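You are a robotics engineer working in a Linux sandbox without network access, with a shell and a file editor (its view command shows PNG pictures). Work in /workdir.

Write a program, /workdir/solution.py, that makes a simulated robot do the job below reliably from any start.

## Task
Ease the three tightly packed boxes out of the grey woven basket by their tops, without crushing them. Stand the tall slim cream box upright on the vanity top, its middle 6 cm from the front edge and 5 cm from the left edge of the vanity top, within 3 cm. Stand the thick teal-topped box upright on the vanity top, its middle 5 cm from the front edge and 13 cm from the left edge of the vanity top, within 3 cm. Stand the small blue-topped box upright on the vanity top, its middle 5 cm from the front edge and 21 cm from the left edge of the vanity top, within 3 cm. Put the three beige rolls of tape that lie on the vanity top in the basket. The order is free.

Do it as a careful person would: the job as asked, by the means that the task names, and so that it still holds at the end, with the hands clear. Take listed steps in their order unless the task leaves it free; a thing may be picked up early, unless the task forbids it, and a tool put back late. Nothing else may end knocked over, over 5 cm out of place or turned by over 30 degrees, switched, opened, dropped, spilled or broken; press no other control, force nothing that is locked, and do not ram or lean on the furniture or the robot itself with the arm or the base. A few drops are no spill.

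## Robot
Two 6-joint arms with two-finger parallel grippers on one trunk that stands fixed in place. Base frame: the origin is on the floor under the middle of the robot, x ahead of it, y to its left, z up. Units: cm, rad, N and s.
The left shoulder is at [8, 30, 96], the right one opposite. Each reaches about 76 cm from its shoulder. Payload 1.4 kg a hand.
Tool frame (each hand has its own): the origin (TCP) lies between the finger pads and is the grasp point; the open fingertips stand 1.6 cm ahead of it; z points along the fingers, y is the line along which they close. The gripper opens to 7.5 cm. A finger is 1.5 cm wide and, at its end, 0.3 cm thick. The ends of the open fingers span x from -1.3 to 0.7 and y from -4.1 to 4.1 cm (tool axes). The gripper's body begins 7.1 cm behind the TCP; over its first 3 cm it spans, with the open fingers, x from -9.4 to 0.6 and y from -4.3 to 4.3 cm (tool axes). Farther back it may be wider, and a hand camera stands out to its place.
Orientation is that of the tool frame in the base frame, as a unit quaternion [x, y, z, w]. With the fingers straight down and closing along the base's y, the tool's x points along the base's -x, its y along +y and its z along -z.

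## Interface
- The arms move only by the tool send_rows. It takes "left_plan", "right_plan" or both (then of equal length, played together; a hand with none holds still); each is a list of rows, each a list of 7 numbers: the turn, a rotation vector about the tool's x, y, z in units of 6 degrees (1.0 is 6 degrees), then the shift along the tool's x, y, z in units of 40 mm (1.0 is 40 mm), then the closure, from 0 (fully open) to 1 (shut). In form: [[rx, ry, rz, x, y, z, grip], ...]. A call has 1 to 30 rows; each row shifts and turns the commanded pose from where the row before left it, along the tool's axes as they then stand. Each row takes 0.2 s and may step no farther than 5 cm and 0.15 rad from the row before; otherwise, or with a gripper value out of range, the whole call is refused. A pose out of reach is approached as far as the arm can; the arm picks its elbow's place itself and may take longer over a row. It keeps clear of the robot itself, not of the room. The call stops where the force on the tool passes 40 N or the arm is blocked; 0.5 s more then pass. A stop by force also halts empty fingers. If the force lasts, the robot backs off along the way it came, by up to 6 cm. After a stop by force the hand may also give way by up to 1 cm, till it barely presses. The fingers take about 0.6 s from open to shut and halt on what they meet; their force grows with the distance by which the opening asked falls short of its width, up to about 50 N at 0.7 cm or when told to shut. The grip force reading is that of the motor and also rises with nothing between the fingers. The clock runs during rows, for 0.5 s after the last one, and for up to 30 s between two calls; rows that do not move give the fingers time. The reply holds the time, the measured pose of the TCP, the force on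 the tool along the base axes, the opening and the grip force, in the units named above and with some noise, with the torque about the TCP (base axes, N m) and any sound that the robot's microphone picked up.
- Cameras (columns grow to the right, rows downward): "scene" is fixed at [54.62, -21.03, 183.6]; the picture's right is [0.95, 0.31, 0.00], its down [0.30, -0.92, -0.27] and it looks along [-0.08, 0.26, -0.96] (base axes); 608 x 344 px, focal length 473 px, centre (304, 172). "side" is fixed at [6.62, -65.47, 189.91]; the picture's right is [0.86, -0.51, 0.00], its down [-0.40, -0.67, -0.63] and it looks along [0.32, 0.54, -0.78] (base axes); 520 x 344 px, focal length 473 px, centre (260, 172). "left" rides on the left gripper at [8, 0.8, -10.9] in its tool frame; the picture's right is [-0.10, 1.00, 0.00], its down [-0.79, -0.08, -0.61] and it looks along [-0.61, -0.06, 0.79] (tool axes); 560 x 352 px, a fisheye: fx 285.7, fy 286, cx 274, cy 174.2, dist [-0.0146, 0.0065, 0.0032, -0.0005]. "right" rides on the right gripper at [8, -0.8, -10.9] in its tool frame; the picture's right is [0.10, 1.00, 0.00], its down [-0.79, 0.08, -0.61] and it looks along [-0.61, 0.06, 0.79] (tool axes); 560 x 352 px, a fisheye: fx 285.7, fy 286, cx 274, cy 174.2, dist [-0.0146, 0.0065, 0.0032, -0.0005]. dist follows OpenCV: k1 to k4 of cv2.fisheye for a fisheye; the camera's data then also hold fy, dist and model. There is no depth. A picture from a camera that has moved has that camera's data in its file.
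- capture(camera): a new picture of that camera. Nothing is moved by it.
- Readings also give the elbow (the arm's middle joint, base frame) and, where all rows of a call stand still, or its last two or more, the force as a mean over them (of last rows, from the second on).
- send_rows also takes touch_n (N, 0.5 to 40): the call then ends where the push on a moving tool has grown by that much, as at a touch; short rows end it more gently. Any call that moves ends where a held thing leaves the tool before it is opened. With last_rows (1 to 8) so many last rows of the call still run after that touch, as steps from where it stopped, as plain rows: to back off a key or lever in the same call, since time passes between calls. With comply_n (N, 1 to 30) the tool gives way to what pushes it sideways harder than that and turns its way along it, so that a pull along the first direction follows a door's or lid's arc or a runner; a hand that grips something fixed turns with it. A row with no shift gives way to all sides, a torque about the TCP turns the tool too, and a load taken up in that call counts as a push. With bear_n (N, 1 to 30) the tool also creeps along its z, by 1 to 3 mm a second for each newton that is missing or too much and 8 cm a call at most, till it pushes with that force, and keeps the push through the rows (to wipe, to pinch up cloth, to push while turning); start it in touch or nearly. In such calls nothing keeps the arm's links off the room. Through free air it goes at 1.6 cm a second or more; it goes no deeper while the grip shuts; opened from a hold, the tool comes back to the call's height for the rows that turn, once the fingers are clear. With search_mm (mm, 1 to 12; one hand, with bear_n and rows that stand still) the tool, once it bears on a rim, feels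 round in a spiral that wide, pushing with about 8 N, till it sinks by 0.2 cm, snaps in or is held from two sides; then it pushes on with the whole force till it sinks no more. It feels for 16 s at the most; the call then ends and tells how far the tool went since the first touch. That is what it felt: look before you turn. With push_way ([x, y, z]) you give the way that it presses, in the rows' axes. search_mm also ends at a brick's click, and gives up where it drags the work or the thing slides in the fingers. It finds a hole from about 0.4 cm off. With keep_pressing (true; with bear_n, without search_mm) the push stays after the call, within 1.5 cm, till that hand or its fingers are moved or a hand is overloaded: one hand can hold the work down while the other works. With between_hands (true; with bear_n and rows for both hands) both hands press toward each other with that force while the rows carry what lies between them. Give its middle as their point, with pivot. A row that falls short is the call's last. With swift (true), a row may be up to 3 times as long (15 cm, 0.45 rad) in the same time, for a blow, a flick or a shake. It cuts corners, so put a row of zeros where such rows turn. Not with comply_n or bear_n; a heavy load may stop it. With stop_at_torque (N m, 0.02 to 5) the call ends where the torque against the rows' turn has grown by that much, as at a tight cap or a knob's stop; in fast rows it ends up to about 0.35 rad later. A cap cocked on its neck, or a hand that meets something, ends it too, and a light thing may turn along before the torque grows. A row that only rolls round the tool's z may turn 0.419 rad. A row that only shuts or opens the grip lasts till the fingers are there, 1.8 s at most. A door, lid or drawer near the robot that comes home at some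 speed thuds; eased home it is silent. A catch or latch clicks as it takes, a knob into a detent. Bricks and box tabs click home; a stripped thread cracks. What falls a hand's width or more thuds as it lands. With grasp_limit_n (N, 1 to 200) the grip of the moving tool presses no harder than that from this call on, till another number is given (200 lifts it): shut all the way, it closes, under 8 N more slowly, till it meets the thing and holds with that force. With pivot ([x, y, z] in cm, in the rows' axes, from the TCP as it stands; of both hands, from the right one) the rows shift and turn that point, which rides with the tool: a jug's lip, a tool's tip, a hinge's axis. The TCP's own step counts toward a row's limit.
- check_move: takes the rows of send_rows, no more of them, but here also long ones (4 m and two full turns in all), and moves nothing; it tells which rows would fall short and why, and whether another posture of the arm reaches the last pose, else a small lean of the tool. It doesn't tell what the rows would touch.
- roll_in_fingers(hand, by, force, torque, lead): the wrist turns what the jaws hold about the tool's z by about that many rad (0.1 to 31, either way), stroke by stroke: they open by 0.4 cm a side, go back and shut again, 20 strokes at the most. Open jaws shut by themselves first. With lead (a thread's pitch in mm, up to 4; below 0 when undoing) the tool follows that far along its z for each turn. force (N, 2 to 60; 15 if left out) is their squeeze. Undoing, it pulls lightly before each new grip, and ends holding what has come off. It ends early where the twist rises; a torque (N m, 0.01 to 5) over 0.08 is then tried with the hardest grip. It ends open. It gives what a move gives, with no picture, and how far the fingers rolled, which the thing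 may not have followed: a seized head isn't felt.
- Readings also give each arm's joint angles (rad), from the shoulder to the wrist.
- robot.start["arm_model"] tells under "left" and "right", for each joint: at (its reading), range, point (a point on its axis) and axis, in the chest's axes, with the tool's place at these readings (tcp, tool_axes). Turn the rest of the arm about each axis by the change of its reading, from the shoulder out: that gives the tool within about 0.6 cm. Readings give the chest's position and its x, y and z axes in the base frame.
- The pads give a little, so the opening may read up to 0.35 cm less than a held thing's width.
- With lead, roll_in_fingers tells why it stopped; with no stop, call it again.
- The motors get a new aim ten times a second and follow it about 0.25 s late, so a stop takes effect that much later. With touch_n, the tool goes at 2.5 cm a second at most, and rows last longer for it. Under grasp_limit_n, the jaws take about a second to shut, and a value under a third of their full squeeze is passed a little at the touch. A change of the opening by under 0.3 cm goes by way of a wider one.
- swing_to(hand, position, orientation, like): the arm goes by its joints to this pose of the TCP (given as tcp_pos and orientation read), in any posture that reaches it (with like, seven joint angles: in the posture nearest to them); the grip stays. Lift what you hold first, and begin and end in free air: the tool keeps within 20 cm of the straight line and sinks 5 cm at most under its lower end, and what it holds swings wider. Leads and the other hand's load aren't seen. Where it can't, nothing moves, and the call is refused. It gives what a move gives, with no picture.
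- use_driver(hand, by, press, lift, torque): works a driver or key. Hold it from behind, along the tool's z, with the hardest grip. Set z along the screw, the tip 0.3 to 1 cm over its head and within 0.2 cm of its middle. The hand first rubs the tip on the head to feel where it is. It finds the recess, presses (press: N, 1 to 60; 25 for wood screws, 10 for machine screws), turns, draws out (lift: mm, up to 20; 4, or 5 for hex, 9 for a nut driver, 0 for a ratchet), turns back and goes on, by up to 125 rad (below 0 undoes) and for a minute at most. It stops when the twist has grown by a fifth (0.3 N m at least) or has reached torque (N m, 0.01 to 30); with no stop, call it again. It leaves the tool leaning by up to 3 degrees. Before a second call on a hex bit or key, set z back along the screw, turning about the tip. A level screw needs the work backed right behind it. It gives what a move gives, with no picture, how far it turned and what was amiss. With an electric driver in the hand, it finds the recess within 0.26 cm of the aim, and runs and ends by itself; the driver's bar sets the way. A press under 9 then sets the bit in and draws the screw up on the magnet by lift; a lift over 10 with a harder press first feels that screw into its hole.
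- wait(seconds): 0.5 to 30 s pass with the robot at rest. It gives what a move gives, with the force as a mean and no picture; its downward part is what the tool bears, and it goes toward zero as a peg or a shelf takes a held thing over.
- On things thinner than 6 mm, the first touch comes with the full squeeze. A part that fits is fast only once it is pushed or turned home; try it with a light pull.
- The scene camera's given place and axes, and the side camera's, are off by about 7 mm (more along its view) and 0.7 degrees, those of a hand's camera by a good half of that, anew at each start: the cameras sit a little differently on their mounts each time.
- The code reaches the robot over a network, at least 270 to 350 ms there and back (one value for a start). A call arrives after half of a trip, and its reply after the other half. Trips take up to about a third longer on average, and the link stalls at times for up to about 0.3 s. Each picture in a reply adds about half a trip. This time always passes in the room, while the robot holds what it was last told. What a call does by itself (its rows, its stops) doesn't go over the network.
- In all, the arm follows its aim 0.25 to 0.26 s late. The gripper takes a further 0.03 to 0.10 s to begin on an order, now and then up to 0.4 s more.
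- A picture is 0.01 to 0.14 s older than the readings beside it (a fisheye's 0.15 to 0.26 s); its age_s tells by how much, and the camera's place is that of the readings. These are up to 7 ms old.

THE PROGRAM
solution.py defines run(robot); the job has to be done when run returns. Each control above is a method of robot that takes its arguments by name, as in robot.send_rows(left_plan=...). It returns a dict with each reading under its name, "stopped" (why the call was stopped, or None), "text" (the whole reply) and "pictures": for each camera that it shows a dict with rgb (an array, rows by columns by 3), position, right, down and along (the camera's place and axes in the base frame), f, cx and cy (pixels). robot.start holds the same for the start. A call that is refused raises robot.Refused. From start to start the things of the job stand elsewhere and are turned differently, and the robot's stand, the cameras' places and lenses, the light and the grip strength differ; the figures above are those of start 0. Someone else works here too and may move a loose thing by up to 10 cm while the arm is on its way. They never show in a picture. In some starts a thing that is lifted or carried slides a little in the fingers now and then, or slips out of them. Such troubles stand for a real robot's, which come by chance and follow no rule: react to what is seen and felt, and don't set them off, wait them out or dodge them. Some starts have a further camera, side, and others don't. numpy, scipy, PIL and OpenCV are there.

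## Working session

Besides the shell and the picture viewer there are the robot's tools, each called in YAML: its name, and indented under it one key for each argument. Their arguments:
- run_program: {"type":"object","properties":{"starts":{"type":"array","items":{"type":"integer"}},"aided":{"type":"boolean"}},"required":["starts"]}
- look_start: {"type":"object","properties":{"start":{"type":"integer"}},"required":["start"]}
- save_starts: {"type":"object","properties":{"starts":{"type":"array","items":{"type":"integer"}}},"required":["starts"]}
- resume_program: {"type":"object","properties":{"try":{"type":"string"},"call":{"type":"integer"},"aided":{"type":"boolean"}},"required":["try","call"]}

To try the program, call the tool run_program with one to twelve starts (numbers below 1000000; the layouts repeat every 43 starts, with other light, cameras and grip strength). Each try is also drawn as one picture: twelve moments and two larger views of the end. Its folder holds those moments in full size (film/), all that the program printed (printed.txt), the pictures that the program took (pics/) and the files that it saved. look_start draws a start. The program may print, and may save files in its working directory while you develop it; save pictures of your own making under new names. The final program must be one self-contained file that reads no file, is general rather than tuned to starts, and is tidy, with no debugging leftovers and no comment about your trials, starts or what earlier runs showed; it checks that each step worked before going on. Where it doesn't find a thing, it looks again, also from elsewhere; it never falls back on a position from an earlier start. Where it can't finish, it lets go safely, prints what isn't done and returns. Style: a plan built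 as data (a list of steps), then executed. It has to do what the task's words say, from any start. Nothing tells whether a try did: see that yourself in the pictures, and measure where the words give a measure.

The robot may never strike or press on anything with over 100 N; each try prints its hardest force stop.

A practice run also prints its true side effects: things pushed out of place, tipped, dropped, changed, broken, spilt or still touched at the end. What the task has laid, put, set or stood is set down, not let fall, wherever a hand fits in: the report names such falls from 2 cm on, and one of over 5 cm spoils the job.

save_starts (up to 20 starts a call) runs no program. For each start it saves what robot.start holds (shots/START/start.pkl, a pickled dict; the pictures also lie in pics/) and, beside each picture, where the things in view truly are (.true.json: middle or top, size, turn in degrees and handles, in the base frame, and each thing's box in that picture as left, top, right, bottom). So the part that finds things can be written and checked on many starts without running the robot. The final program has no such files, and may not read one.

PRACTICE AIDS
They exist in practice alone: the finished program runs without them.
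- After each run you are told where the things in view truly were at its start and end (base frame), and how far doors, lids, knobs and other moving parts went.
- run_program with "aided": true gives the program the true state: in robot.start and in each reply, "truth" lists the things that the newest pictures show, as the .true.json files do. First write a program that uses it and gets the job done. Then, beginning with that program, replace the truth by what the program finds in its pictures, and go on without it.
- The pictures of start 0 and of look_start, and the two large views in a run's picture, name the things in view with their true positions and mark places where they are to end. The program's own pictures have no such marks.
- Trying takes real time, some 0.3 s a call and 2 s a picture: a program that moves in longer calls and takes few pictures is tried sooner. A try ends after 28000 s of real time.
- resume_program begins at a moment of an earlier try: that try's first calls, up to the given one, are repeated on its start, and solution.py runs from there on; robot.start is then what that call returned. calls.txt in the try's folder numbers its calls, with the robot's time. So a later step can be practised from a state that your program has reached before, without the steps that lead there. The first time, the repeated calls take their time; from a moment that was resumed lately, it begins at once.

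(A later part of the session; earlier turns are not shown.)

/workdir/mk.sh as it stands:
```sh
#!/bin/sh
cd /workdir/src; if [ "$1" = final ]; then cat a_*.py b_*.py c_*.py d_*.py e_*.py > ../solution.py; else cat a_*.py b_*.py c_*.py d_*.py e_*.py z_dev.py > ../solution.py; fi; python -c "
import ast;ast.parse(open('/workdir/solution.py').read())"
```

```bash
cd /workdir; cat src/b_hand.py
```

```text
# ---------------------------------------------------------------- moving a hand

PLAY = np.radians([0.25, 0.72, 0.45, 0.45, 0.42, 0.28])   # how far friction holds each joint back


class Hand:
    """Moves one hand along true poses, making up for friction and for the readings' error."""

    def __init__(self, robot, side):
        self.robot, self.side = robot, side
        self.error = np.zeros(6)   # true pose less read pose: shift and turn
        self.usual_error = self.error
        self.sightings = 0
        self.mount = None          # the camera's true pose in the tool frame
        self.sag = np.zeros(6)     # what the joints trail by, beyond their play
        self.closure = 0.0
        self.held = None           # the thing in the fingers, in the tool frame
        self.read(robot.start)
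        self.command = self.reading

    def read(self, reply):
        self.reading = (np.array(reply[self.side + "_tcp_pos"], float),
                        Rotation.from_quat(reply[self.side + "_orientation"]).as_matrix())
        self.gap = reply[self.side + "_finger_gap"]

    @property
    def pose(self):
        return self.reading[0] + self.error[:3], turn(self.error[3:]) @ self.reading[1]

    @property
    def load(self):
        """The held thing, in the room."""
        p, R = self.pose
        return self.held.at(p + R @ self.held.pos, R @ self.held.R)

    def joints(self, p, R):
        return inverse(self.side, p - self.error[:3], turn(-self.error[3:]) @ R)

    def reaches(self, p, R, spare=0.0):
        q, stretch = self.joints(p, R)
        room = 0.03 + 0.08 * spare
        return (stretch < STRETCH - spare) & (q > LIMITS[:, 0] + room).all(1) & (q < LIMITS[:, 1] - room).all(1)

    def send(self, rows, **options):
        for i in range(0, len(rows), 30):
            try:
                reply = self.robot.send_rows(**{self.side + "_plan": rows[i:i + 30]}, **options)
            except self.robot.Refused as refusal:
                raise Trouble(f"a move was refused: {refusal}")
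            self.read(reply)
            if reply["stopped"]:
                self.command = self.reading
                raise Trouble(f"a move was stopped: {reply['stopped']}")

    def move(self, *poses, speed=2.0, free=True):
        """Go through the poses, at speed cm a row. Gives what is left of the way."""
        p, R = through([self.pose, *poses], speed, 0.03 * min(speed + 0.6, 3))
        q, stretch = self.joints(p, R)
        if stretch.max() > STRETCH + 0.3 or (q < LIMITS[:, 0]).any() or (q > LIMITS[:, 1]).any():
            raise Trouble("the way leads out of reach")
        start = self.joints(self.pose[0][None], self.pose[1][None])[0]
        way = np.clip(np.diff(np.r_[start, q], axis=0) / np.radians(0.06), -1, 1)
        commands = [self.command, *zip(*forward(self.side, q + PLAY * way + self.sag))]
        commands = [self.command, *zip(*through(commands, 4.5, 0.14))]
        self.command = commands[-1]
        self.send([[*map(float, turn_vector(a[1].T @ b[1]) / np.radians(6)),
                    *map(float, a[1].T @ (b[0] - a[0]) / 4), self.closure] for a, b in zip(commands, commands[1:])])
        if free:
            short = q[-1] - self.joints(self.pose[0][None], self.pose[1][None])[0][0]
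            self.sag = np.clip(self.sag + (0.3 if np.abs(short).max() < 0.01 else 0.6) * short, -0.04, 0.04)
        return poses[-1][0] - self.pose[0]

    def settle(self, pose, within=0.15, speed=1.0):
        """Go to the pose and correct what is left."""
        for _ in range(4):
            left = np.linalg.norm(pose[0] - self.pose[0])
            if left < within and np.linalg.norm(turn_vector(pose[1] @ self.pose[1].T)) < 0.015:
                break
            self.move(pose, speed=speed)
        return np.linalg.norm(pose[0] - self.pose[0])

    def open_to(self, gap, rows=1):
        closure = float(np.clip(1 - gap / OPEN, 0, 1))
        steps = np.linspace(1 - self.gap / OPEN, closure, rows + 1)[1:].clip(0, 1)
        self.closure = closure
        self.send([[0.0] * 6 + [float(c)] for c in (*steps, closure)])

    def shut(self, force):
        self.closure = 1.0
        self.send([[0.0] * 6 + [1.0]] * 4, grasp_limit_n=force)


# ---------------------------------------------------------------- planning

MARGIN = {"box": 0.7, "packed": 0.3, "basket": 0.3, "roll": 0.3, "wall": 0.5, "basin": 0.2, "top": 0.1}


def loaded_balls(hand, gap, held):
    skin = np.zeros((0, 3)) if held is None else held.place(held.skin())
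    return np.r_[hand_balls(hand.side, gap), np.c_[skin, np.zeros(len(skin))]]


def room(hand, world, p, R, gap, held=None, low=False):
    """For each pose, the least distance of the hand and its load from anything, beyond the margin.

    With low, the fingertips are meant to come close to the vanity top.
    """
    balls = loaded_balls(hand, gap, held)
    least = np.empty(len(p))
    for i in range(0, len(p), 64):
        points = p[i:i + 64, None] + balls[:, :3] @ R[i:i + 64].transpose(0, 2, 1)
        least[i:i + 64] = np.min([((d - balls[:, 3]).min(1) - MARGIN[kind]) * (6 if low and kind == "top" else 1)
                                  for kind, d in world.distances(points)], 0)
    return least


def headroom(hand, world, p, R, gap, held):
    """For each pose, how far below it the hand and its load can get when they come straight down."""
    balls = loaded_balls(hand, gap, held)
    balls = balls[balls[:, 0] > -4.5]
    cell, corner = 0.15, np.array([world.front - 25, world.left - 60])
    floor = np.dstack([np.moveaxis(np.indices((450, 450)), 0, -1) * cell + corner, np.zeros((450, 450))])
    sink = np.full(len(p), np.inf)
    for radius in np.unique(balls[:, 3]):
        heights = np.where(floor[..., 0] > world.front - 1 - radius, TOP + 1.0, 0.0)
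        heights[floor[..., 1] > world.left - 2 - radius] = 200
        for thing in world.things.values():
            margin = MARGIN[thing.kind] + 0.25
            over = thing.distance(floor + thing.pos[2] * UP) < margin + radius
            heights[over] = np.maximum(heights[over], thing.top + margin)
        points = p[:, None] + balls[balls[:, 3] == radius, :3] @ R.transpose(0, 2, 1)
        i, j = np.moveaxis(np.rint((points[..., :2] - corner) / cell).astype(int).clip(0, 449), -1, 0)
        sink = np.minimum(sink, (points[..., 2] - radius - heights[i, j]).min(1))
    return sink


def route(hand, world, goal):
    """The shortest of a set of ways to the goal that keeps well clear of everything."""
    start, gap, held = hand.pose, hand.gap, hand.held
    asides = [np.array([-back, 0.0, up]) for back in (0, 4, 9, 15) for up in (0, 4, 9, 15)]
    ways = [[start, shifted(start, a), shifted(goal, b), goal] for a in asides for b in asides]
    ways.sort(key=lambda way: sum(np.linalg.norm(b[0] - a[0]) for a, b in zip(way, way[1:])))
    ends = room(hand, world, *(np.array(part) for part in zip(start, goal)), gap, held)
    best = (-np.inf, None)
    for way in ways:
        way = [b for a, b in zip(way, way[1:]) if np.abs(b[0] - a[0]).max() + np.abs(b[1] - a[1]).max() > 1e-6] or [goal]
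        p, R = through([start, *way], 1.3, 0.1)
        slack = min(0.0, STRETCH - hand.joints(start[0][None], start[1][None])[1][0] - 0.1)
        if not hand.reaches(p, R, max(slack, -0.3)).all():
            continue
        wanted = np.minimum(1.5, np.minimum(ends[0] + 0.15 * np.linalg.norm(p - start[0], axis=1),
                                            ends[1] + 0.15 * np.linalg.norm(p - goal[0], axis=1)))
        spare = (room(hand, world, p, R, gap, held) - wanted).min()
        best = max(best, (spare, way), key=lambda pair: pair[0])
        if spare > -0.15:
            break
    if best[0] < -1.0:
        raise Trouble("there is no free way")
    return best[1]


def grasp_pose(thing, heading, tilt, ahead, height):
    """The pose whose fingertip corner lies that far ahead of the thing's middle, at that height."""
    R = aim(heading, tilt)
    tip = thing.pos + about(2, np.radians(heading)) @ [ahead, 0, 0]
    return np.array([tip[0], tip[1], height]) - R @ TIP, R


def carried(pose, thing, target):
    """Where the hand must go from this pose to bring the thing it holds to the target's pose."""
    spin = target.R @ thing.R.T
    return target.pos + spin @ (pose[0] - thing.pos), spin @ pose[1]


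def backed(pose, distance, slope):
    """The pose drawn back toward the wrist, on a line that climbs at slope degrees."""
    level = pose[1][:, 2] - pose[1][:, 0]
    level = level * [1, 1, 0] / np.hypot(level[0], level[1])
    return shifted(pose, distance * (UP * np.sin(np.radians(slope)) - level * np.cos(np.radians(slope))))


def stack(poses):
    return tuple(np.array(part) for part in zip(*poses))
```

```bash
cd /workdir; cat src/c_see.py
```

```text
# ---------------------------------------------------------------- pictures

def sample(image, uv):
    """The image's values at many pixel positions; zero outside it."""
    flat = np.nan_to_num(uv.reshape(-1, 2), nan=-99).clip(-99, 9999).astype(np.float32)
    padded = np.concatenate([flat, np.zeros((-len(flat) % 1024, 2), np.float32)]).reshape(-1, 1024, 2)
    values = cv2.remap(image, padded, None, cv2.INTER_LINEAR, borderMode=cv2.BORDER_CONSTANT)
    return values.reshape(-1, *image.shape[2:])[:len(flat)].reshape(*uv.shape[:-1], *image.shape[2:])


class View:
    """One picture with its lens, its camera's pose and its colour edges."""

    def __init__(self, picture):
        self.rgb = np.asarray(picture["rgb"])
        self.pose = (np.array(picture["position"], float),
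                     nearest_rotation([picture["right"], picture["down"], picture["along"]]))
        self.focal = np.array([picture["f"], picture.get("fy", picture["f"])])
        self.centre = np.array([picture["cx"], picture["cy"]])
        self.fisheye = picture.get("dist") if picture.get("model") == "fisheye" else None
        self.free = np.ones(self.rgb.shape[:2], np.float32)   # zero where the hand is in the way
        image = cv2.GaussianBlur(np.sqrt(self.rgb.astype(np.float32) / 255 + 0.02), (0, 0), 0.9)
        image = np.dstack([image.mean(2), 1.5 * np.diff(image, axis=2)])
        self.gx = cv2.Sobel(image, cv2.CV_32F, 1, 0, scale=1 / 8)
        self.gy = cv2.Sobel(image, cv2.CV_32F, 0, 1, scale=1 / 8)
        xx, yy, xy = (self.gx ** 2).sum(2), (self.gy ** 2).sum(2), (self.gx * self.gy).sum(2)
        self.grain = max(float(np.sqrt(np.percentile(xx + yy, 35))), 0.0012)
        self.lie = cv2.GaussianBlur(np.dstack([xx - yy, 2 * xy]) / (xx + yy + (4 * self.grain) ** 2)[..., None], (0, 0), 0.8)

    def pixels(self, points, pose=None):
        eye, R = pose or self.pose
        v = (points - eye) @ R
        if self.fisheye is None:
            return self.centre + self.focal * v[..., :2] / v[..., 2:]
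        r = np.hypot(v[..., 0], v[..., 1]) + 1e-9
        angle = np.arctan2(r, v[..., 2])
        bent = angle * np.polyval([*self.fisheye[::-1], 1], angle ** 2)
        return self.centre + self.focal * v[..., :2] * (bent / r)[..., None]

    def edges(self, points, directions, pose=None):
        """Where edge points show, and the edge's normal in the picture at each."""
        uv = self.pixels(points, pose)
        d = self.pixels(points + 0.02 * directions, pose) - uv
        d /= np.linalg.norm(d, axis=-1, keepdims=True) + 1e-12
        return uv, np.stack([d[..., 1], -d[..., 0]], -1)

    def match(self, uv, normal):
        """From -1 to 1: how well the picture has edges with these normals at these places."""
        lie = sample(self.lie, uv)
        nx, ny = normal[..., 0], normal[..., 1]
        return (lie[..., 0] * (nx ** 2 - ny ** 2) + lie[..., 1] * 2 * nx * ny) * sample(self.free, uv)

    def nearest_edges(self, uv, normal, reach):
        """How far along its normal each point is from a fitting edge, and how clear that edge is."""
        steps = np.arange(-reach - 1, reach + 1.01, 0.5)
        along = np.c_[-normal[:, 1], normal[:, 0]]
        where = (uv[:, None, None] + steps[:, None, None] * normal[:, None, None]
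                 + np.array([-1.5, 0, 1.5])[:, None] * along[:, None, None])
        gx, gy = sample(self.gx, where).mean(2), sample(self.gy, where).mean(2)
        across, lengthwise = (np.linalg.norm(gx * d[:, None, :1] + gy * d[:, None, 1:], axis=2) for d in (normal, along))
        before, here, after = across[:, :-2], across[:, 1:-1], across[:, 2:]
        clear = np.maximum(here - 1.5 * lengthwise[:, 1:-1] - self.grain, 0)
        clear = clear / (clear + 5 * self.grain) * ((here > before) & (here >= after))
        best = np.argmax(clear * np.exp(-(steps[1:-1] / reach) ** 2), 1)
        before, here, after, clear = (a[np.arange(len(uv)), best] for a in (before, here, after, clear))
        peak = np.clip(0.25 * (before - after) / np.minimum(before - 2 * here + after, -1e-9), -0.25, 0.25)
        return steps[1:-1][best] + peak, clear

    def fit(self, edges_of, x, doubt, reaches, blur=2.0):
        """Adjust the numbers x, zero but for their doubt, till edges_of(x) lie on the picture's edges."""
        doubt, unit = np.array(doubt, float), np.eye(len(x))
        for reach in reaches:
            uv, normal = edges_of(x)
            offset, clear = self.nearest_edges(uv, normal, reach)
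            slope = np.stack([((edges_of(x + 0.01 * doubt * e)[0] - uv) * normal).sum(1) * 100 for e in unit], 1)
            step = np.zeros(len(x))
            for _ in range(5):
                weight = clear / (1 + ((offset - slope @ step) / (0.3 * reach)) ** 2) / blur ** 2
                firmness = slope.T @ (slope * weight[:, None]) + unit
                step = np.linalg.solve(firmness, slope.T @ (weight * offset) - x / doubt)
            x = x + step * doubt
        return x, doubt * np.sqrt(np.diag(np.linalg.inv(firmness)))

    def visible(self, thing, others, spacing=4.0):
        """The thing's edges that this picture can show, in the thing's frame."""
        eye = self.pose[0]
        points, directions = outline(thing, eye, spacing * np.linalg.norm(thing.pos - eye) / self.focal[0])
        shown = self.shows(thing.place(points), [t for t in others if t.name != thing.name])
        points, directions = points[shown], directions[shown]
        apart = np.sort(np.unique(np.rint(self.pixels(thing.place(points)) / (0.6 * spacing)), axis=0, return_index=True)[1])
        return points[apart], directions[apart]

    def shows(self, points, things):
        eye, R = self.pose
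        shown = ((points - eye) @ R[:, 2] > 1) & (sample(self.free, self.pixels(points)) > 0.99)
        for thing in things:
            shown &= ~hides(thing, eye, points)
        return shown


def seen_half(thing):
    """Half the size that shows; the basket's size counts the bumps of its weave."""
    return thing.half - ([0.2, 0.07, 0.02] if thing.kind == "basket" else 0)


def hides(thing, eye, points):
    """Which points the thing hides from the eye."""
    half = seen_half(thing) - 0.03
    if thing.kind == "vanity" and eye[2] < TOP + 0.8:
        half = half + 0.35 * UP
    slabs = [(-half, half)]
    if thing.kind == "basket":
        slabs = [(-half, np.where(e, BASKET_WALL - half, half)) for e in np.eye(3)]
        slabs += [(np.where(e, half - BASKET_WALL, -half), half) for e in np.eye(3)[:2]]
    origin, rays = thing.local(eye), (points - eye) @ thing.R + 1e-9
    end = 1 - 0.15 / np.linalg.norm(rays, axis=1)
    hidden = np.zeros(len(points), bool)
    for low, high in slabs:
        a, b = (low - origin) / rays, (high - origin) / rays
        near, far = np.minimum(a, b).max(1), np.maximum(a, b).min(1)
        if thing.kind == "roll":
            a, b = (rays[:, :2] ** 2).sum(1), rays[:, :2] @ origin[:2]
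            root = np.sqrt(np.maximum(b * b - a * (origin[:2] @ origin[:2] - half[0] ** 2), 0))
            near, far = np.maximum(near, (-b - root) / a), np.minimum(far, (-b + root) / a)
        hidden |= (near < far) & (near < end) & (far > 0)
    return hidden


def outline(thing, eye, step):
    """Points and directions of the edges that the thing itself does not hide, in its own frame."""
    half, parts = seen_half(thing), []
    if thing.kind == "vanity":
        return vanity_outline(thing, eye, step)
    if thing.kind == "roll":
        origin = thing.local(eye)
        face = half[2] if origin[2] > 0 else -half[2]
        for radius, z in ((half[0], face), (ROLL_HOLE, face), (half[0], -face)):
            a = np.linspace(0, 2 * np.pi, max(12, int(6.3 * radius / step)), endpoint=False)
            parts.append((np.c_[radius * np.cos(a), radius * np.sin(a), z + 0 * a], np.c_[-np.sin(a), np.cos(a), 0 * a]))
        spread = np.arccos(min(1.0, half[0] / (np.hypot(origin[0], origin[1]) + 1e-9)))
        for a in np.arctan2(origin[1], origin[0]) + np.array([-spread, spread]):
            rim = half[0] * np.array([np.cos(a), np.sin(a)])
            parts.append(segment([*rim, 0.2 - half[2]], [*rim, half[2] - 0.2], step))
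    else:
        for axis, u, v in itertools.product(range(3), (-1, 1), (-1, 1)):
            middle, reach = np.roll([0, u, v], axis) * half, np.eye(3)[axis] * (half - 0.15)
            parts.append(segment(middle - reach, middle + reach, step))
    points, directions = join(parts)
    shown = ~hides(thing, eye, thing.place(points))
    return points[shown], directions[shown]


def vanity_outline(vanity, eye, step):
    """The rounded front edge's outline against what lies below it, and the joint with the wall."""
    x, y, z = vanity.half
    axis = np.array([NOSE - x, z - NOSE])
    to_eye = vanity.local(eye)[::2] - axis
    grazing = np.arctan2(to_eye[1], to_eye[0]) + np.arccos(min(1.0, NOSE / np.linalg.norm(to_eye)))
    nose = axis + NOSE * np.array([np.cos(grazing), np.sin(grazing)])
    step = min(step, 0.6)
    return join([segment([nose[0], y - 50, nose[1]], [nose[0], y - 2, nose[1]], step),
                 segment([2 - x, y - WALL_JOINT, z], [30 - x, y - WALL_JOINT, z], step)])


def lattice(*axes):
    """All combinations of values from -reach to reach, for pairs of reach and step."""
    ranges = [np.arange(-round(reach / step), round(reach / step) + 1) * step for reach, step in axes]
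    return np.stack(np.meshgrid(*ranges, indexing="ij"), -1).reshape(-1, len(axes))


# ---------------------------------------------------------------- the hand's camera

MOUNT = (np.array([8.0, 0.8, -10.91]),
         nearest_rotation([[-0.0982, 0.9952, 0.0], [-0.787, -0.0777, -0.6122], [-0.6092, -0.06, 0.7908]]))
# The open fingers' outline as that camera has it, in the tool frame: inner and outer edge of each, and a slide.
FINGER_EDGES = [np.array(line) for line in (
    [[-4.07, 3.75, -3.23], [-2.8, 3.75, -1.04], [-1.73, 3.75, 0.7], [-0.74, 3.75, 1.8], [-0.18, 3.75, 1.86]],
    [[0.73, 3.91, 1.01], [0.74, 4.35, -1.41], [0.65, 5.94, -5.0], [0.53, 6.05, -6.95]],
    [[-4.65, -3.75, -4.44], [-2.93, -3.75, -1.9], [-1.58, -3.75, 0.07], [-0.41, -3.75, 1.36], [0.47, -3.75, 1.39]],
    [[0.74, -4.0, 0.97], [0.81, -4.37, -1.47], [0.89, -5.99, -5.58], [0.82, -6.05, -6.19]],
    [[0.66, 2.48, -6.4], [0.67, 0.44, -6.4]])]


def nudged(pose, change):
    return pose[0] + change[:3], turn(change[3:]) @ pose[1]


def find_mount(view):
    """The camera's true pose on the hand, from how it shows the open fingers, and how well that fits."""
    points, directions = join([segment(a, b, 0.2) for line in FINGER_EDGES for a, b in zip(line, line[1:])])
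    shifts = lattice((1.3, 0.1), (1.0, 0.1), (1.4, 0.2))
    normal = view.edges(points[::2], directions[::2], MOUNT)[1]
    scores = view.match(view.pixels(points[::2] - shifts[:, None], MOUNT), normal).mean(1)
    change, _ = view.fit(lambda x: view.edges(points, directions, nudged(MOUNT, x)), np.r_[shifts[scores.argmax()], 0, 0, 0],
                         [0.4] * 3 + [0.005] * 3, (4, 3, 2, 2), blur=1.0)
    mount = nudged(MOUNT, change)
    return mount, view.match(*view.edges(points, directions, mount)).mean()


def mask_hand(view, mount, gap):
    """Leave out of the view the hand itself and the lens's dark corners."""
    inward = np.array([0, (OPEN - gap) / 2, 0])
    shapes = [np.r_[[[-5.5, 3.75, -5.6]], *FINGER_EDGES[:2], [[-4, 6.05, -7.6], [-7, 4, -9]]] - inward,
              np.r_[[[-5.5, -3.75, -5.6]], *FINGER_EDGES[2:4], [[0.8, -6.05, -7], [-4, -6.05, -7.6], [-7, -4, -9]]] + inward,
              np.array([[0.66, 6, -6.4], [0.66, 0.1, -6.4], [-5, 0.1, -7.5], [-5, 6, -7.5]]) - inward,
              np.array([[-1.4, 4.4, -9.5], [-1.4, 4.4, -7.1], [-1.4, -4.4, -7.1], [-1.4, -4.4, -9.5], [-6, -4.4, -12], [-6, 4.4, -12]])]
    rows, columns = np.indices(view.free.shape)
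    hidden = (np.hypot(columns - view.centre[0], rows - view.centre[1]) > 300).astype(np.uint8)
    for shape in shapes:
        rim = np.concatenate([np.linspace(a, b, 6) for a, b in zip(shape, np.roll(shape, -1, 0))])
        cv2.fillPoly(hidden, [np.round(view.pixels(rim, mount)).astype(np.int32)], 1)
    hidden[[0, -1]] = hidden[:, [0, -1]] = 1
    view.free = 1 - cv2.dilate(hidden, np.ones((9, 9), np.uint8)).astype(np.float32)


def camera_pose(hand, change=np.zeros(6)):
    p, R = nudged(hand.pose, change)
    return p + R @ hand.mount[0], R @ hand.mount[1]


def correct(hand, change):
    hand.error = np.r_[hand.error[:3] + change[:3], turn_vector(turn(change[3:]) @ turn(hand.error[3:]))]


def room_edges(view, things):
    """All visible edges of these things, in the room's frame."""
    parts = [(thing, *view.visible(thing, things)) for thing in things]
    return join([(thing.place(points), directions @ thing.R.T) for thing, points, directions in parts])


def first_bearing(hand, view, things):
    """Find the hand's error roughly, while nothing is known of it."""
    view.pose = camera_pose(hand)
    points, directions = (part[::2] for part in room_edges(view, things))
    eye, R = view.pose
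    best = (-1.0, None)
    for depth, spin in lattice((1.5, 1.5), (0.09, 0.03)):
        spins = turn(lattice((0.15, 0.007), (0.15, 0.007)) @ R[:, :2].T) @ turn(spin * R[:, 2])
        place = eye + depth * R[:, 2]
        normal = view.edges(points, directions, (place, turn(spin * R[:, 2]) @ R))[1]
        scores = view.match(view.pixels((points - place) @ spins + eye), normal).mean(1)
        if scores.max() > best[0]:
            best = (scores.max(), place, spins[scores.argmax()])
    score, place, spin = best
    p = hand.pose[0]
    correct(hand, np.r_[place - p - spin @ (eye - p), turn_vector(spin)])
    hand.usual_error = hand.error
    return score


def register(hand, view, world, target=None, doubt=(0.35, 0.012)):
    """Match a picture of the hand's camera to the model; correct the hand's error and the things' poses.

    Gives for each thing in view how well its edges were found.
    """
    last, hand.error = hand.error, hand.usual_error
    view.pose = camera_pose(hand, last - hand.error)
    things = [*world.things.values(), world.vanity]
    blockers = things + ([hand.load] if hand.held else [])
    parts = {thing.name: view.visible(thing, blockers, 4 if thing.kind != "vanity" else 10) for thing in things}
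    things = [thing for thing in things if len(parts[thing.name][0]) >= 12]
    if all(thing.kind == "vanity" for thing in things):
        hand.error = last
        return {}

    def edges_of(x):
        moved = [t.at(t.pos + [dx, dy, 0], about(2, dyaw) @ t.R) for t, (dx, dy, dyaw) in zip(things, x[6:].reshape(-1, 3))]
        points, directions = join([(t.place(parts[t.name][0]), parts[t.name][1] @ t.R.T) for t in moved])
        return view.edges(points, directions, camera_pose(hand, x[:6]))

    x = np.r_[last - hand.error, np.zeros(3 * len(things))]
    points = np.concatenate([thing.place(parts[thing.name][0]) for thing in things])[::2]
    shifts = lattice((1.0, 0.1), (1.0, 0.1), (0.6, 0.3)) @ view.pose[1].T
    scores = view.match(view.pixels(points - shifts[:, None]), edges_of(x)[1][::2]).mean(1)
    x[:3] += shifts[np.argmax(scores - 0.08 * ((x[:3] + shifts) ** 2).sum(1))]
    pose = camera_pose(hand, x[:6])
    doubts = [doubt[0]] * 3 + [doubt[1]] * 3
    for i, thing in enumerate(things):
        points, directions = parts[thing.name]
        if len(points) >= 30 and (thing.name == target or thing.doubt > 0.4):
            shifts = np.c_[lattice((1.5, 0.1), (1.5, 0.1)), np.zeros(31 * 31)]
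            far = np.linalg.norm(shifts, axis=1)
            normal = view.edges(thing.place(points), directions @ thing.R.T, pose)[1]
            scores = view.match(view.pixels(thing.place(points) + shifts[:, None], pose), normal).mean(1) - 0.05 * far
            if scores.max() > max(0.3, scores[far < 0.15].max() + 0.05):
                x[6 + 3 * i:8 + 3 * i] = shifts[scores.argmax(), :2]
                thing.doubt = max(thing.doubt, 1.5 * far[scores.argmax()])
        doubts += [thing.doubt, thing.doubt, 1e-4 if thing.kind in ("roll", "vanity") else 0.1 * thing.doubt]
    x, left = view.fit(edges_of, x, doubts, (6, 4, 3, 2, 2))
    counts = np.cumsum([len(parts[thing.name][0]) for thing in things])[:-1]
    found = np.split(view.match(*edges_of(x)), counts)
    scores = {thing.name: part.sum() / (len(part) + 8) for thing, part in zip(things, found)}
    if np.concatenate(found).mean() < 0.3:
        hand.error = last
        return dict.fromkeys(scores, 0.0)
    for thing, (dx, dy, dyaw), spread in zip(things, x[6:].reshape(-1, 3), left[6:].reshape(-1, 3)):
        if scores[thing.name] > 0.3:
            thing.pos, thing.R = thing.pos + [dx, dy, 0], about(2, dyaw) @ thing.R
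            thing.doubt = max(0.15, spread[:2].max())
    correct(hand, x[:6])
    hand.sightings += 1
    hand.usual_error = hand.usual_error + (hand.error - hand.usual_error) / min(hand.sightings, 5)
    view.pose = camera_pose(hand)
    return scores
```

```bash
cd /workdir; cat src/d_find.py src/e_job.py src/z_dev.py
```

```text
def survey(job):
    truth = job.robot.start["truth"]
    v = [x for x in truth if 'vanity' in x['name']][0]['top']
    return World(vanity_at(v[0] - 14, v[1] + 11.5), dev_things(truth))


# ---------------------------------------------------------------- the steps

GRIP_FORCE = {"cream": 12, "teal": 14, "blue": 10, "roll": 15}
SEEN = 0.25   # how well a thing's edges must match for it to count as seen


def heading_of(box):
    return (np.degrees(box.yaw) + 90) % 180 - 90


class Job:
    def __init__(self, robot):
        self.robot = robot
        self.hand, self.other = Hand(robot, "left"), Hand(robot, "right")
        self.world = None
        self.dropped_at = []

    def view(self, camera):
        return View(self.robot.capture(camera=camera)["pictures"][camera])

    def look(self, target=None):
        hand = self.hand
        view = self.view(hand.side)
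        mask_hand(view, hand.mount, hand.gap)
        return register(hand, view, self.world, target)

    def travel(self, goal, speed=2.5):
        self.hand.move(*route(self.hand, self.world, goal), speed=speed)

    def prepare(self):
        self.other.move((np.array([28.0, -40.0, 96.0]), aim(0, 0)), speed=3)
        self.world = survey(self)
        hand, basket = self.hand, self.world["basket"]
        hand.move((np.array([28.0, min(hand.pose[0][1], self.world.left), 100.0]), aim(0, 5)), speed=3)
        hand.move((np.array([self.world.front - 9, basket.pos[1] - 3, 105.0]), aim(0, 45)), speed=3)
        view = self.view(hand.side)
        hand.mount, fit = find_mount(view)
        mask_hand(view, hand.mount, hand.gap)
        score = first_bearing(hand, view, list(self.world.things.values()))
        register(hand, view, self.world, doubt=(1.0, 0.04))

    def close_in(self, name, grasp_of, gap, slope):
        """Go to the grasp, looking on the way and following the thing as it is seen."""
        hand = self.hand
        self.travel(backed(grasp_of(self.world[name]), 5.5, slope))
        hand.open_to(gap)
        for distance in (5.5, 2.5, 0.0):
            for _ in range(3):
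                hand.settle(backed(grasp_of(self.world[name]), distance, slope), 0.12 if distance == 0 else 0.25)
                if self.look(name).get(name, 0) < SEEN:
                    raise Trouble(f"the {name} is not where it was")
                if np.linalg.norm(backed(grasp_of(self.world[name]), distance, slope)[0] - hand.pose[0]) < 0.2 + 0.15 * distance:
                    break

    def take(self, name, force):
        hand, thing = self.hand, self.world[name]
        hand.shut(force)
        if abs(hand.gap - 2 * thing.half[1] + 0.15) > 0.55:
            raise Trouble(f"the fingers missed the {name}")
        p, R = hand.pose
        hand.held = thing.at((thing.pos - p) @ R * [1, 0, 1], R.T @ thing.R)
        self.world = self.world.without(name)
        for other in self.world.things.values():
            if thing.kind == "box" and self.world.in_basket(other):
                other.doubt = 0.6

    def check_hold(self):
        if self.hand.gap < 2 * self.hand.held.half[1] - 0.8:
            raise Trouble(f"the {self.hand.held.name} slipped out")

    def plan_box(self, box, target):
        hand, others = self.hand, self.world.without(box.name)
        width = 2 * box.half[1]
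        lift = UP * (self.world["basket"].top + 2.2 - (box.top - 2 * box.half[2]))
        best = (-np.inf, None)
        for tilt, ahead, depth in itertools.product(range(30, 91, 3), (1.5, 0.5, -0.7, -1.9), (3.0, 2.4, 1.7, 1.1)):
            grasp = grasp_pose(box, heading_of(box), tilt, ahead, box.top - depth)
            place = carried(grasp, box, target)
            taking = stack([grasp, backed(grasp, 2.5, 45), backed(grasp, 5.5, 45)])
            leaving = stack([place, backed(place, 2.5, 45), backed(place, 5.5, 45)])
            if not hand.reaches(*join([taking, leaving, stack([shifted(grasp, lift), shifted(place, lift)])]), 0.5).all():
                continue
            spare = min(room(hand, others, *taking, width + 1.3).min(), room(hand, others, *leaving, width + 0.9).min())
            score = min(spare, 0.05) * 3 + min(spare, 1.0) * 0.2 + 0.15 * depth + 0.08 * min(ahead, 0.5) - 0.003 * tilt
            if score > best[0]:
                best = (score, (tilt, ahead, depth, lift), spare)
        if best[1] is None or best[2] < -0.6:
            raise Trouble(f"there is no way to grasp the {box.name} box")
        return best[1]

    def stand_box(self, name, front, left, yaw):
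        hand, box = self.hand, self.world[name]
        target = box.at([self.world.front + front, self.world.left - left, TOP + box.half[2]], about(2, np.radians(yaw)))
        tilt, ahead, depth, lift = self.plan_box(box, target)
        width = 2 * box.half[1]
        self.close_in(name, lambda b: grasp_pose(b, heading_of(b), tilt, ahead, b.top - depth), width + 1.3, 45)
        self.take(name, GRIP_FORCE[name])
        sag, start = hand.sag.copy(), hand.pose
        for part in (0.12, 0.5, 1.0):
            hand.move(shifted(start, part * lift), speed=0.8)
            self.check_hold()
        self.look()
        hand.settle(shifted(start, lift), 0.3)
        options = [shifted(start, lift + side * start[1][:, 1]) for side in (0, -0.8, 0.8)]
        clear = options[np.argmax(room(hand, self.world, *stack(options), hand.gap, hand.held).round(1))]
        basket = self.world["basket"]
        out = basket.local(hand.load.pos)[0] + basket.half[0] + box.half[0] + 1.2
        hand.move(clear, shifted(clear, -out * basket.R[:, 0]), speed=1.2)
        self.check_hold()
        self.travel(shifted(carried(hand.pose, hand.load, target), 2.0 * UP), speed=1.2)
        self.check_hold()
        self.look()
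        place = carried(hand.pose, hand.load, target)
        hand.settle(shifted(place, 1.0 * UP), 0.25)
        for below in np.arange(0.0, 3.0, 0.4):
            if hand.move(shifted(place, -below * UP), speed=0.4, free=False)[2] < -0.55:
                break
        else:
            raise Trouble(f"the {name} box met no ground")
        self.check_hold()
        hand.sag = sag
        hand.move(hand.pose, free=False)
        stood = hand.load
        self.world = self.world.including(box.at([*stood.pos[:2], target.pos[2]], about(2, stood.yaw)))
        hand.held = None
        hand.open_to(width + 0.9, rows=3)
        hand.move(backed(hand.pose, 5.5, 45), speed=1.0)
        if self.look(name).get(name, 0) < SEEN:
            raise Trouble(f"the {name} box is not standing where it was set")

    def plan_roll(self, roll):
        hand, others = self.hand, self.world.without(roll.name)
        choices = list(itertools.product(range(-60, 41, 5), range(20, 76, 5)))
        p, R = stack([grasp_pose(roll, heading, tilt, 0.2, TOP + 0.35) for heading, tilt in choices])
        ways = [stack([backed(pose, distance, 65) for pose in zip(p, R)]) for distance in (0, 2.5, 5.5)]
        usable = np.flatnonzero(np.all([hand.reaches(*way, 0.5) for way in ways], 0))
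        if not len(usable):
            return -np.inf, None
        spare = np.min([room(hand, others, p[usable], R[usable], 6.3, low=True) for p, R in ways], 0)
        headings, tilts = np.array(choices)[usable].T
        best = np.argmax(np.minimum(spare, 1.0) - 0.006 * np.abs(tilts - 50) - 0.002 * np.abs(headings + 10))
        return spare[best], choices[usable[best]]

    def plan_drop(self):
        """The lowest pose in the basket that the hand can reach with the roll, and how far above it to begin."""
        hand, basket = self.hand, self.world["basket"]
        spots = basket.place(np.c_[lattice((1.7, 0.85), (2.4, 0.6)), np.zeros(45)])
        R = np.array([aim(heading, tilt) for heading in range(-30, 31, 5) for tilt in range(30, 86, 4)])
        spots, R = np.repeat(spots, len(R), 0), np.tile(R, (len(spots), 1, 1))
        p = spots - R @ hand.held.pos
        near = hand.reaches(p + 4 * UP, R, 0.2)
        spots, p, R = spots[near], p[near], R[near]
        sink = np.minimum(headroom(hand, self.world, p, R, 5.9, hand.held), basket.pos[2] - TOP - 1.8 - 1.4 * len(self.dropped_at))
        p = p - sink[:, None] * UP
        rise = np.maximum(2.0, basket.top + 2.6 - (basket.pos[2] - sink))
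        cost = 1.5 * np.arccos(np.abs((R @ hand.held.R)[:, 2, 2]).clip(0, 1)) - sink + 0.1 * np.linalg.norm(spots - basket.pos, axis=1)
        for before in self.dropped_at:
            cost += 0.2 * np.maximum(0, 4 - np.linalg.norm(spots[:, :2] - before[:2], axis=1))
        cost[~(hand.reaches(p, R, 0.5) & hand.reaches(p + rise[:, None] * UP, R, 0.5))] = np.inf
        if not np.isfinite(cost).any():
            raise Trouble("the hand cannot get to the basket")
        best = cost.argmin()
        return (p[best], R[best]), rise[best]

    def stow_roll(self):
        hand = self.hand
        plans = {name: self.plan_roll(self.world[name]) for name in ROLLS if name in self.world.things}
        name = max(plans, key=lambda n: plans[n][0])
        spare, (heading, tilt) = plans[name]
        self.close_in(name, lambda r: grasp_pose(r, heading, tilt, 0.2, TOP + 0.35), 6.3 + min(max(spare - 0.4, 0), 0.8), 65)
        self.take(name, GRIP_FORCE["roll"])
        hand.move(backed(hand.pose, 4.0, 75), speed=1.0)
        self.check_hold()
        low, rise = self.plan_drop()
        self.travel(shifted(low, rise * UP), speed=1.8)
        self.check_hold()
        self.look()
        low, rise = self.plan_drop()
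        self.travel(shifted(low, rise * UP), speed=1.0)
        hand.settle(shifted(low, rise * UP), 0.2)
        hand.move(low, speed=0.7)
        self.check_hold()
        self.dropped_at.append(hand.load.pos)
        hand.held = None
        hand.open_to(5.9, rows=2)
        hand.move(shifted(low, rise * UP), speed=1.0)

    def finish(self):
        self.travel((np.array([self.world.front - 14, self.world["basket"].pos[1] - 3, 106.0]), aim(0, 45)))


PLAN = [("prepare",), ("stand_box", "cream", 6.0, 5.1, 6), ("stand_box", "teal", 4.7, 12.0, 0), ("stand_box", "blue", 4.6, 19.8, 0),
        ("stow_roll",), ("stow_roll",), ("stow_roll",), ("finish",)]


def run(robot):
    job = Job(robot)
    for action, *arguments in PLAN:
        try:
            getattr(job, action)(*arguments)
        except Trouble as trouble:
            print("not done:", action, arguments, trouble)
            job.view("scene"); job.look()
            return

# ======== development logging ========
import pickle, copy, time, traceback
NAMES={'scent refill box':'cream','cotton buds box':'teal','gauze box':'blue','woven basket':'basket'}
def dev_things(truth):
    out=[];k=0
    for x in truth:
        n=NAMES.get(x['name'])
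        if n=='basket': out.append(Thing(n,'basket',BASKET,x['centre'],np.radians(x['yaw']+90)))
        elif n: out.append(Thing(n,'box',BOXES[n],x['centre'],np.radians(x['yaw'])))
        elif 'tape roll' in x['name']: k+=1; out.append(Thing(f'roll {k}','roll',ROLL,x['centre']))
    return out
LOG=[]; LAST={}; OUT=[]
def say(*a): OUT.append(' '.join(str(x) for x in a))
def fmt(v,n=1): return '['+' '.join(f'{x:.{n}f}' for x in v)+']'
class Spy:
    def __init__(s,r): s.r=r; s.t=0; s.truth=r.start.get('truth'); s.job=None; s.note(r.start)
    def __getattr__(s,n): return getattr(s.r,n)
    def note(s,d):
        s.t=d.get('time_s',s.t)
        if 'heard' in d.get('text',''): say('   HEARD',s.t,d['text'][d['text'].index('heard'):][:60].split('\n')[0])
        if d.get('truth') and d.get('pictures'):
            s.truth=d['truth']
            for x in d['truth']:
                n=NAMES.get(x['name'])
                if 'tape roll' in x['name']:
                    rs=[k for k in LAST if k.startswith('r')]; c=np.array(x['centre'])
                    near=[k for k in rs if np.linalg.norm(LAST[k][0]-c)<0.3]
                    if not near: LAST[f'r{len(LAST)}']=(c,0,0); s.t and say('      ~roll',x['centre'],x['tilt'])
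                elif n:
                    now=(np.array(x['centre']),x['yaw'],x['tilt'])
                    if n in LAST and (np.linalg.norm(LAST[n][0]-now[0])>.25 or abs(LAST[n][1]-now[1])>2 or abs(LAST[n][2]-now[2])>1): say('      ~'+n,x['centre'],x['yaw'],x['tilt']); LAST[n]=now
                    LAST.setdefault(n,now)
    def send_rows(s,**k):
        d=s.r.send_rows(**k); s.note(d)
        if d['stopped']: say('   STOP',d['text'][:300])
        return d
    def capture(s,camera):
        d=s.r.capture(camera=camera); s.note(d); j=s.job; h=j.hand
        LOG.append(dict(cam=camera,pic=d['pictures'][camera],truth=d.get('truth'),t=s.t,step=getattr(j,'dev_step',None),
            hand=copy.deepcopy(dict(error=h.error,usual_error=h.usual_error,sightings=h.sightings,mount=h.mount,reading=h.reading,gap=h.gap,held=h.held and h.held.__dict__)),
            world=j.world and (j.world.front,j.world.left,copy.deepcopy([t.__dict__ for t in j.world.things.values()]))))
        return d
def wrap(cls,name,post=None,pre=None):
    f=getattr(cls,name)
    def g(self,*a,**k):
        pre and pre(self,*a,**k); t=time.process_time()
        try: r=f(self,*a,**k)
        except Trouble as e: say('   TROUBLE in',name,e); raise
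        post and post(self,r,time.process_time()-t,*a,**k); return r
    setattr(cls,name,g)
def _init(j,r,t,robot): robot.job=j
wrap(Job,'__init__',_init)
def _look(j,r,t,*a,**k):
    tr=dev_things(j.robot.truth or []); s=''
    for n,v in r.items():
        th=j.world.things.get(n); c=[x for x in tr if th and x.kind==th.kind and (x.kind=='roll' or x.name==n)]
        e=min((th.pos-x.pos for x in c),key=np.linalg.norm)[:2] if c else []
        s+=f' {n[0]+n[-1]}:{v:.2f}'+(fmt(e) if len(e) and np.abs(e).max()>.25 else '')
    say(f'  look#{len(LOG)-1} t{j.robot.t:.0f} at',fmt(j.hand.pose[0]),'err',fmt(j.hand.error[:3]),fmt(np.degrees(j.hand.error[3:])),s)
wrap(Job,'look',_look)
def _step(n):
    def f(j,*a,**k): j.dev_step=(n,*a); say('==',n,*a,f't{j.robot.t:.0f}')
    return f
for _n in ('prepare','stand_box','stow_roll','finish'): wrap(Job,_n,pre=_step(_n))
wrap(Job,'plan_box',lambda j,r,t,*a,**k:say('  plan_box',r[:3],f'{t:.1f}s'))
wrap(Job,'plan_roll',lambda j,r,t,roll,*a,**k:say('  plan_roll',roll.name,fmt(roll.pos),round(float(r[0]),2),r[1],f'{t:.1f}s'))
wrap(Job,'plan_drop',lambda j,r,t,*a,**k:say('  plan_drop',fmt(r[0][0]-j.world['basket'].pos*[1,1,0]),'az %.0f tilt %.0f'%(np.degrees(np.arctan2(r[0][1][1,2],r[0][1][0,2])),np.degrees(np.arccos(-r[0][1][2,2]))),f'{t:.1f}s'))
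wrap(Job,'take',lambda j,r,t,*a,**k:say('  take',a[0],'gap',j.hand.gap))
def _move(h,r,t,*a,**k):
    if h.side=='left' and (np.linalg.norm(r)>.45 or DEV_ALL): say('    move',fmt(a[-1][0]),'left',fmt(r,2),'gap',h.gap,k)
DEV_ALL=False
wrap(Hand,'move',_move)
_run=run
def run(robot):
    spy=Spy(robot)
    try: _run(spy)
    except Exception: say(traceback.format_exc()); print(traceback.format_exc()[-900:])
    finally:
        say('end t',spy.t); pickle.dump(LOG,open('log.pkl','wb')); open('log.txt','w').write('\n'.join(OUT)+'\n')
```

```bash
cd /workdir; ./mk.sh; cat dev/rp.py; cat dev/data.py; cat dev/an3.py; cat dev/mont.py
```

```text
import sys,glob,os; sys.path[:0]=['/workdir','/workdir/dev']
from solution import *
import solution as S
from mont import mont
np.set_printoptions(precision=2,suppress=True,linewidth=170)
def rundir(r): return sorted(glob.glob(f'/workdir/runs/*{r}'))[-1]
def getlog(r): return pickle.load(open(rundir(r)+'/log.pkl','rb'))
def mk(d):
    t=Thing.__new__(Thing); t.__dict__.update(copy.deepcopy(d)); return t
def state(e,side='left'):
    h=Hand.__new__(Hand); h.side=e['cam'] if e['cam'] in SIGN else side; h.__dict__.update(copy.deepcopy(e['hand'])); h.held=h.held and mk(h.held)
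    if not hasattr(h,'usual_error'): h.usual_error=h.error; h.sightings=5
    w=e['world'] and World(vanity_at(*e['world'][:2]),[mk(d) for d in e['world'][2]])
    return h,w
def overlay(v,things,sc=2,flip=True,extra=None):
    im=cv2.resize(v.rgb,None,fx=sc,fy=sc,interpolation=cv2.INTER_CUBIC); im=(255*(im/255.)**.75).astype(np.uint8)
    for t in things:
        P,T=v.visible(t,things)
        if len(P):
            uv,n=v.edges(t.place(P),T@t.R.T); m=v.match(uv,n)
            for (u,w),x in zip(uv,m): cv2.circle(im,(int((u+.5)*sc),int((w+.5)*sc)),1 if sc>1 else 0,(0,255,0) if x>.3 else (255,0,0),-1)
    return np.ascontiguousarray(im[::-1,::-1]) if flip else im
def after(Lg,k,sc=1.5):
    e=Lg[k]; h,w=state(e); v=View(e['pic'])
    if e['cam'] not in SIGN: return overlay(v,list(w.things.values()) if w else [],sc,False)
    mask_hand(v,h.mount,h.gap); r=register(h,v,w); return overlay(v,[w.vanity]+list(w.things.values())+([h.load] if h.held else []),sc)
if __name__=='__main__':
    Lg=getlog(sys.argv[1]); ks=[int(a) for a in sys.argv[2:]]
    mont([after(Lg,k,1.5 if len(ks)<=4 else 1) for k in ks],'/tmp/m.png',2 if len(ks)<=4 else 3)
import pickle,json,sys
exec(open('/workdir/dev/kin.py').read()); exec(open('/workdir/dev/cam.py').read())
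from mont import mont
np.set_printoptions(precision=2,suppress=True,linewidth=170)
def shot(s):
    d=pickle.load(open(f'/workdir/shots/{s}/start.pkl','rb'))
    t=json.load(open(f'/workdir/shots/{s}/pics/000_scene.true.json'))['things']
    v=[x for x in t if 'vanity' in x['name']][0]['top']
    return d,t,v[0]-14,v[1]+11.5
from an1 import *
D=pickle.load(open('an2.pkl','rb'))
def vcam(s,k):
    Lg,S,F,L=load(f'010_start{s}'); pic=Lg[k+1]['pic']; mount,q=fit_mount(Lg[3]['pic']); tc=tool_cam(pic,mount); x=D[s,k][0]
    p,R=readpose(pic); c=Cam(pic); Rt=rotv(x[3:])@R; c.c=p+x[:3]+Rt@tc.c; c.R=Rt@tc.R; return c,F,L
def scam(pic,th):
    E=Edges(pic['rgb']); c0=Cam(pic)
    def cam(x):
        c=Cam(pic); c.c=c0.c+x[:3]; c.R=rotv(x[3:])@c0.R; return c
    P,T=join([(lambda P,T:(P@t.R.T+t.pos,T@t.R.T))(*seen(c0,th,t,None,2.5)) for t in th])
    uv,n=normals(c0.proj,P,T); g=np.stack(np.meshgrid(*[np.arange(-4,4.01,.2)]*2,[0]),-1).reshape(-1,3)
    sc=E.fitness(c0.proj(P[None]-g[:,None]),n,.8).mean(1); x=np.r_[g[sc.argmax()],0,0,0]
    x,w,C,r=refine(E,lambda x:normals(cam(x).proj,P,T),x,[1,1,1.5,.012,.012,.012],(3,2,2,1.5))
    return cam(x),x,w.mean()
def rect(c,F,L,z,xr=(-6,36),yr=(8,-62),k=12):
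    X,Y=np.meshgrid(np.arange(xr[1],xr[0],-1/k),np.arange(yr[0],yr[1],-1/k),indexing='ij')
    im=cv2.remap(c.rgb,c.proj(np.dstack([X+F,Y+L,z+0*X])).astype(np.float32),None,cv2.INTER_CUBIC)
    return im,lambda x,y:np.stack([(yr[0]-np.asarray(y,float))*k,(xr[1]-np.asarray(x,float))*k],-1)
if __name__=='__main__':
  ims=[]
  for s in (4,12):
    d,t,F,L=shot(s); c,x,q=scam(d['pictures']['scene'],things_of(t)); print(c.c-[F,L,0],x,q)
    for cc in (c,vcam(s,2)[0]):
        im,px=rect(cc,F,L,85)
        for x in range(-5,36,5):
            for y in range(5,-62,-5): cv2.circle(im,tuple(px(x,y).astype(int)),2,(255,0,0) if x*y else (0,0,255),-1)
        a=np.linspace(0,6.3,120); 
        for u in px(25+22*np.cos(a),-48+24.5*np.sin(a)): cv2.circle(im,tuple(u.astype(int)),1,(0,255,0),-1)
        ims.append(im)
  mont(ims,'/tmp/m.png',2)
import sys
from PIL import Image, ImageDraw
def mont(files,out,cols=2,scale=1.0,crop=None,label=True):
    ims=[]
    for f in files:
        im=Image.open(f).convert('RGB') if isinstance(f,str) else Image.fromarray(f)
        if crop: im=im.crop(crop)
        im=im.resize((int(im.width*scale),int(im.height*scale)),Image.LANCZOS)
        if label and isinstance(f,str): ImageDraw.Draw(im).text((3,3),f.split('/')[-1],fill=(255,255,0))
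        ims.append(im)
    W=max(i.width for i in ims);H=max(i.height for i in ims)
    M=Image.new('RGB',(W*cols,H*((len(ims)+cols-1)//cols)))
    for k,im in enumerate(ims): M.paste(im,((k%cols)*W,(k//cols)*H))
    M.save(out)
if __name__=='__main__':
    mont(sys.argv[3:],'/tmp/m.png',int(sys.argv[1]),float(sys.argv[2]))
```

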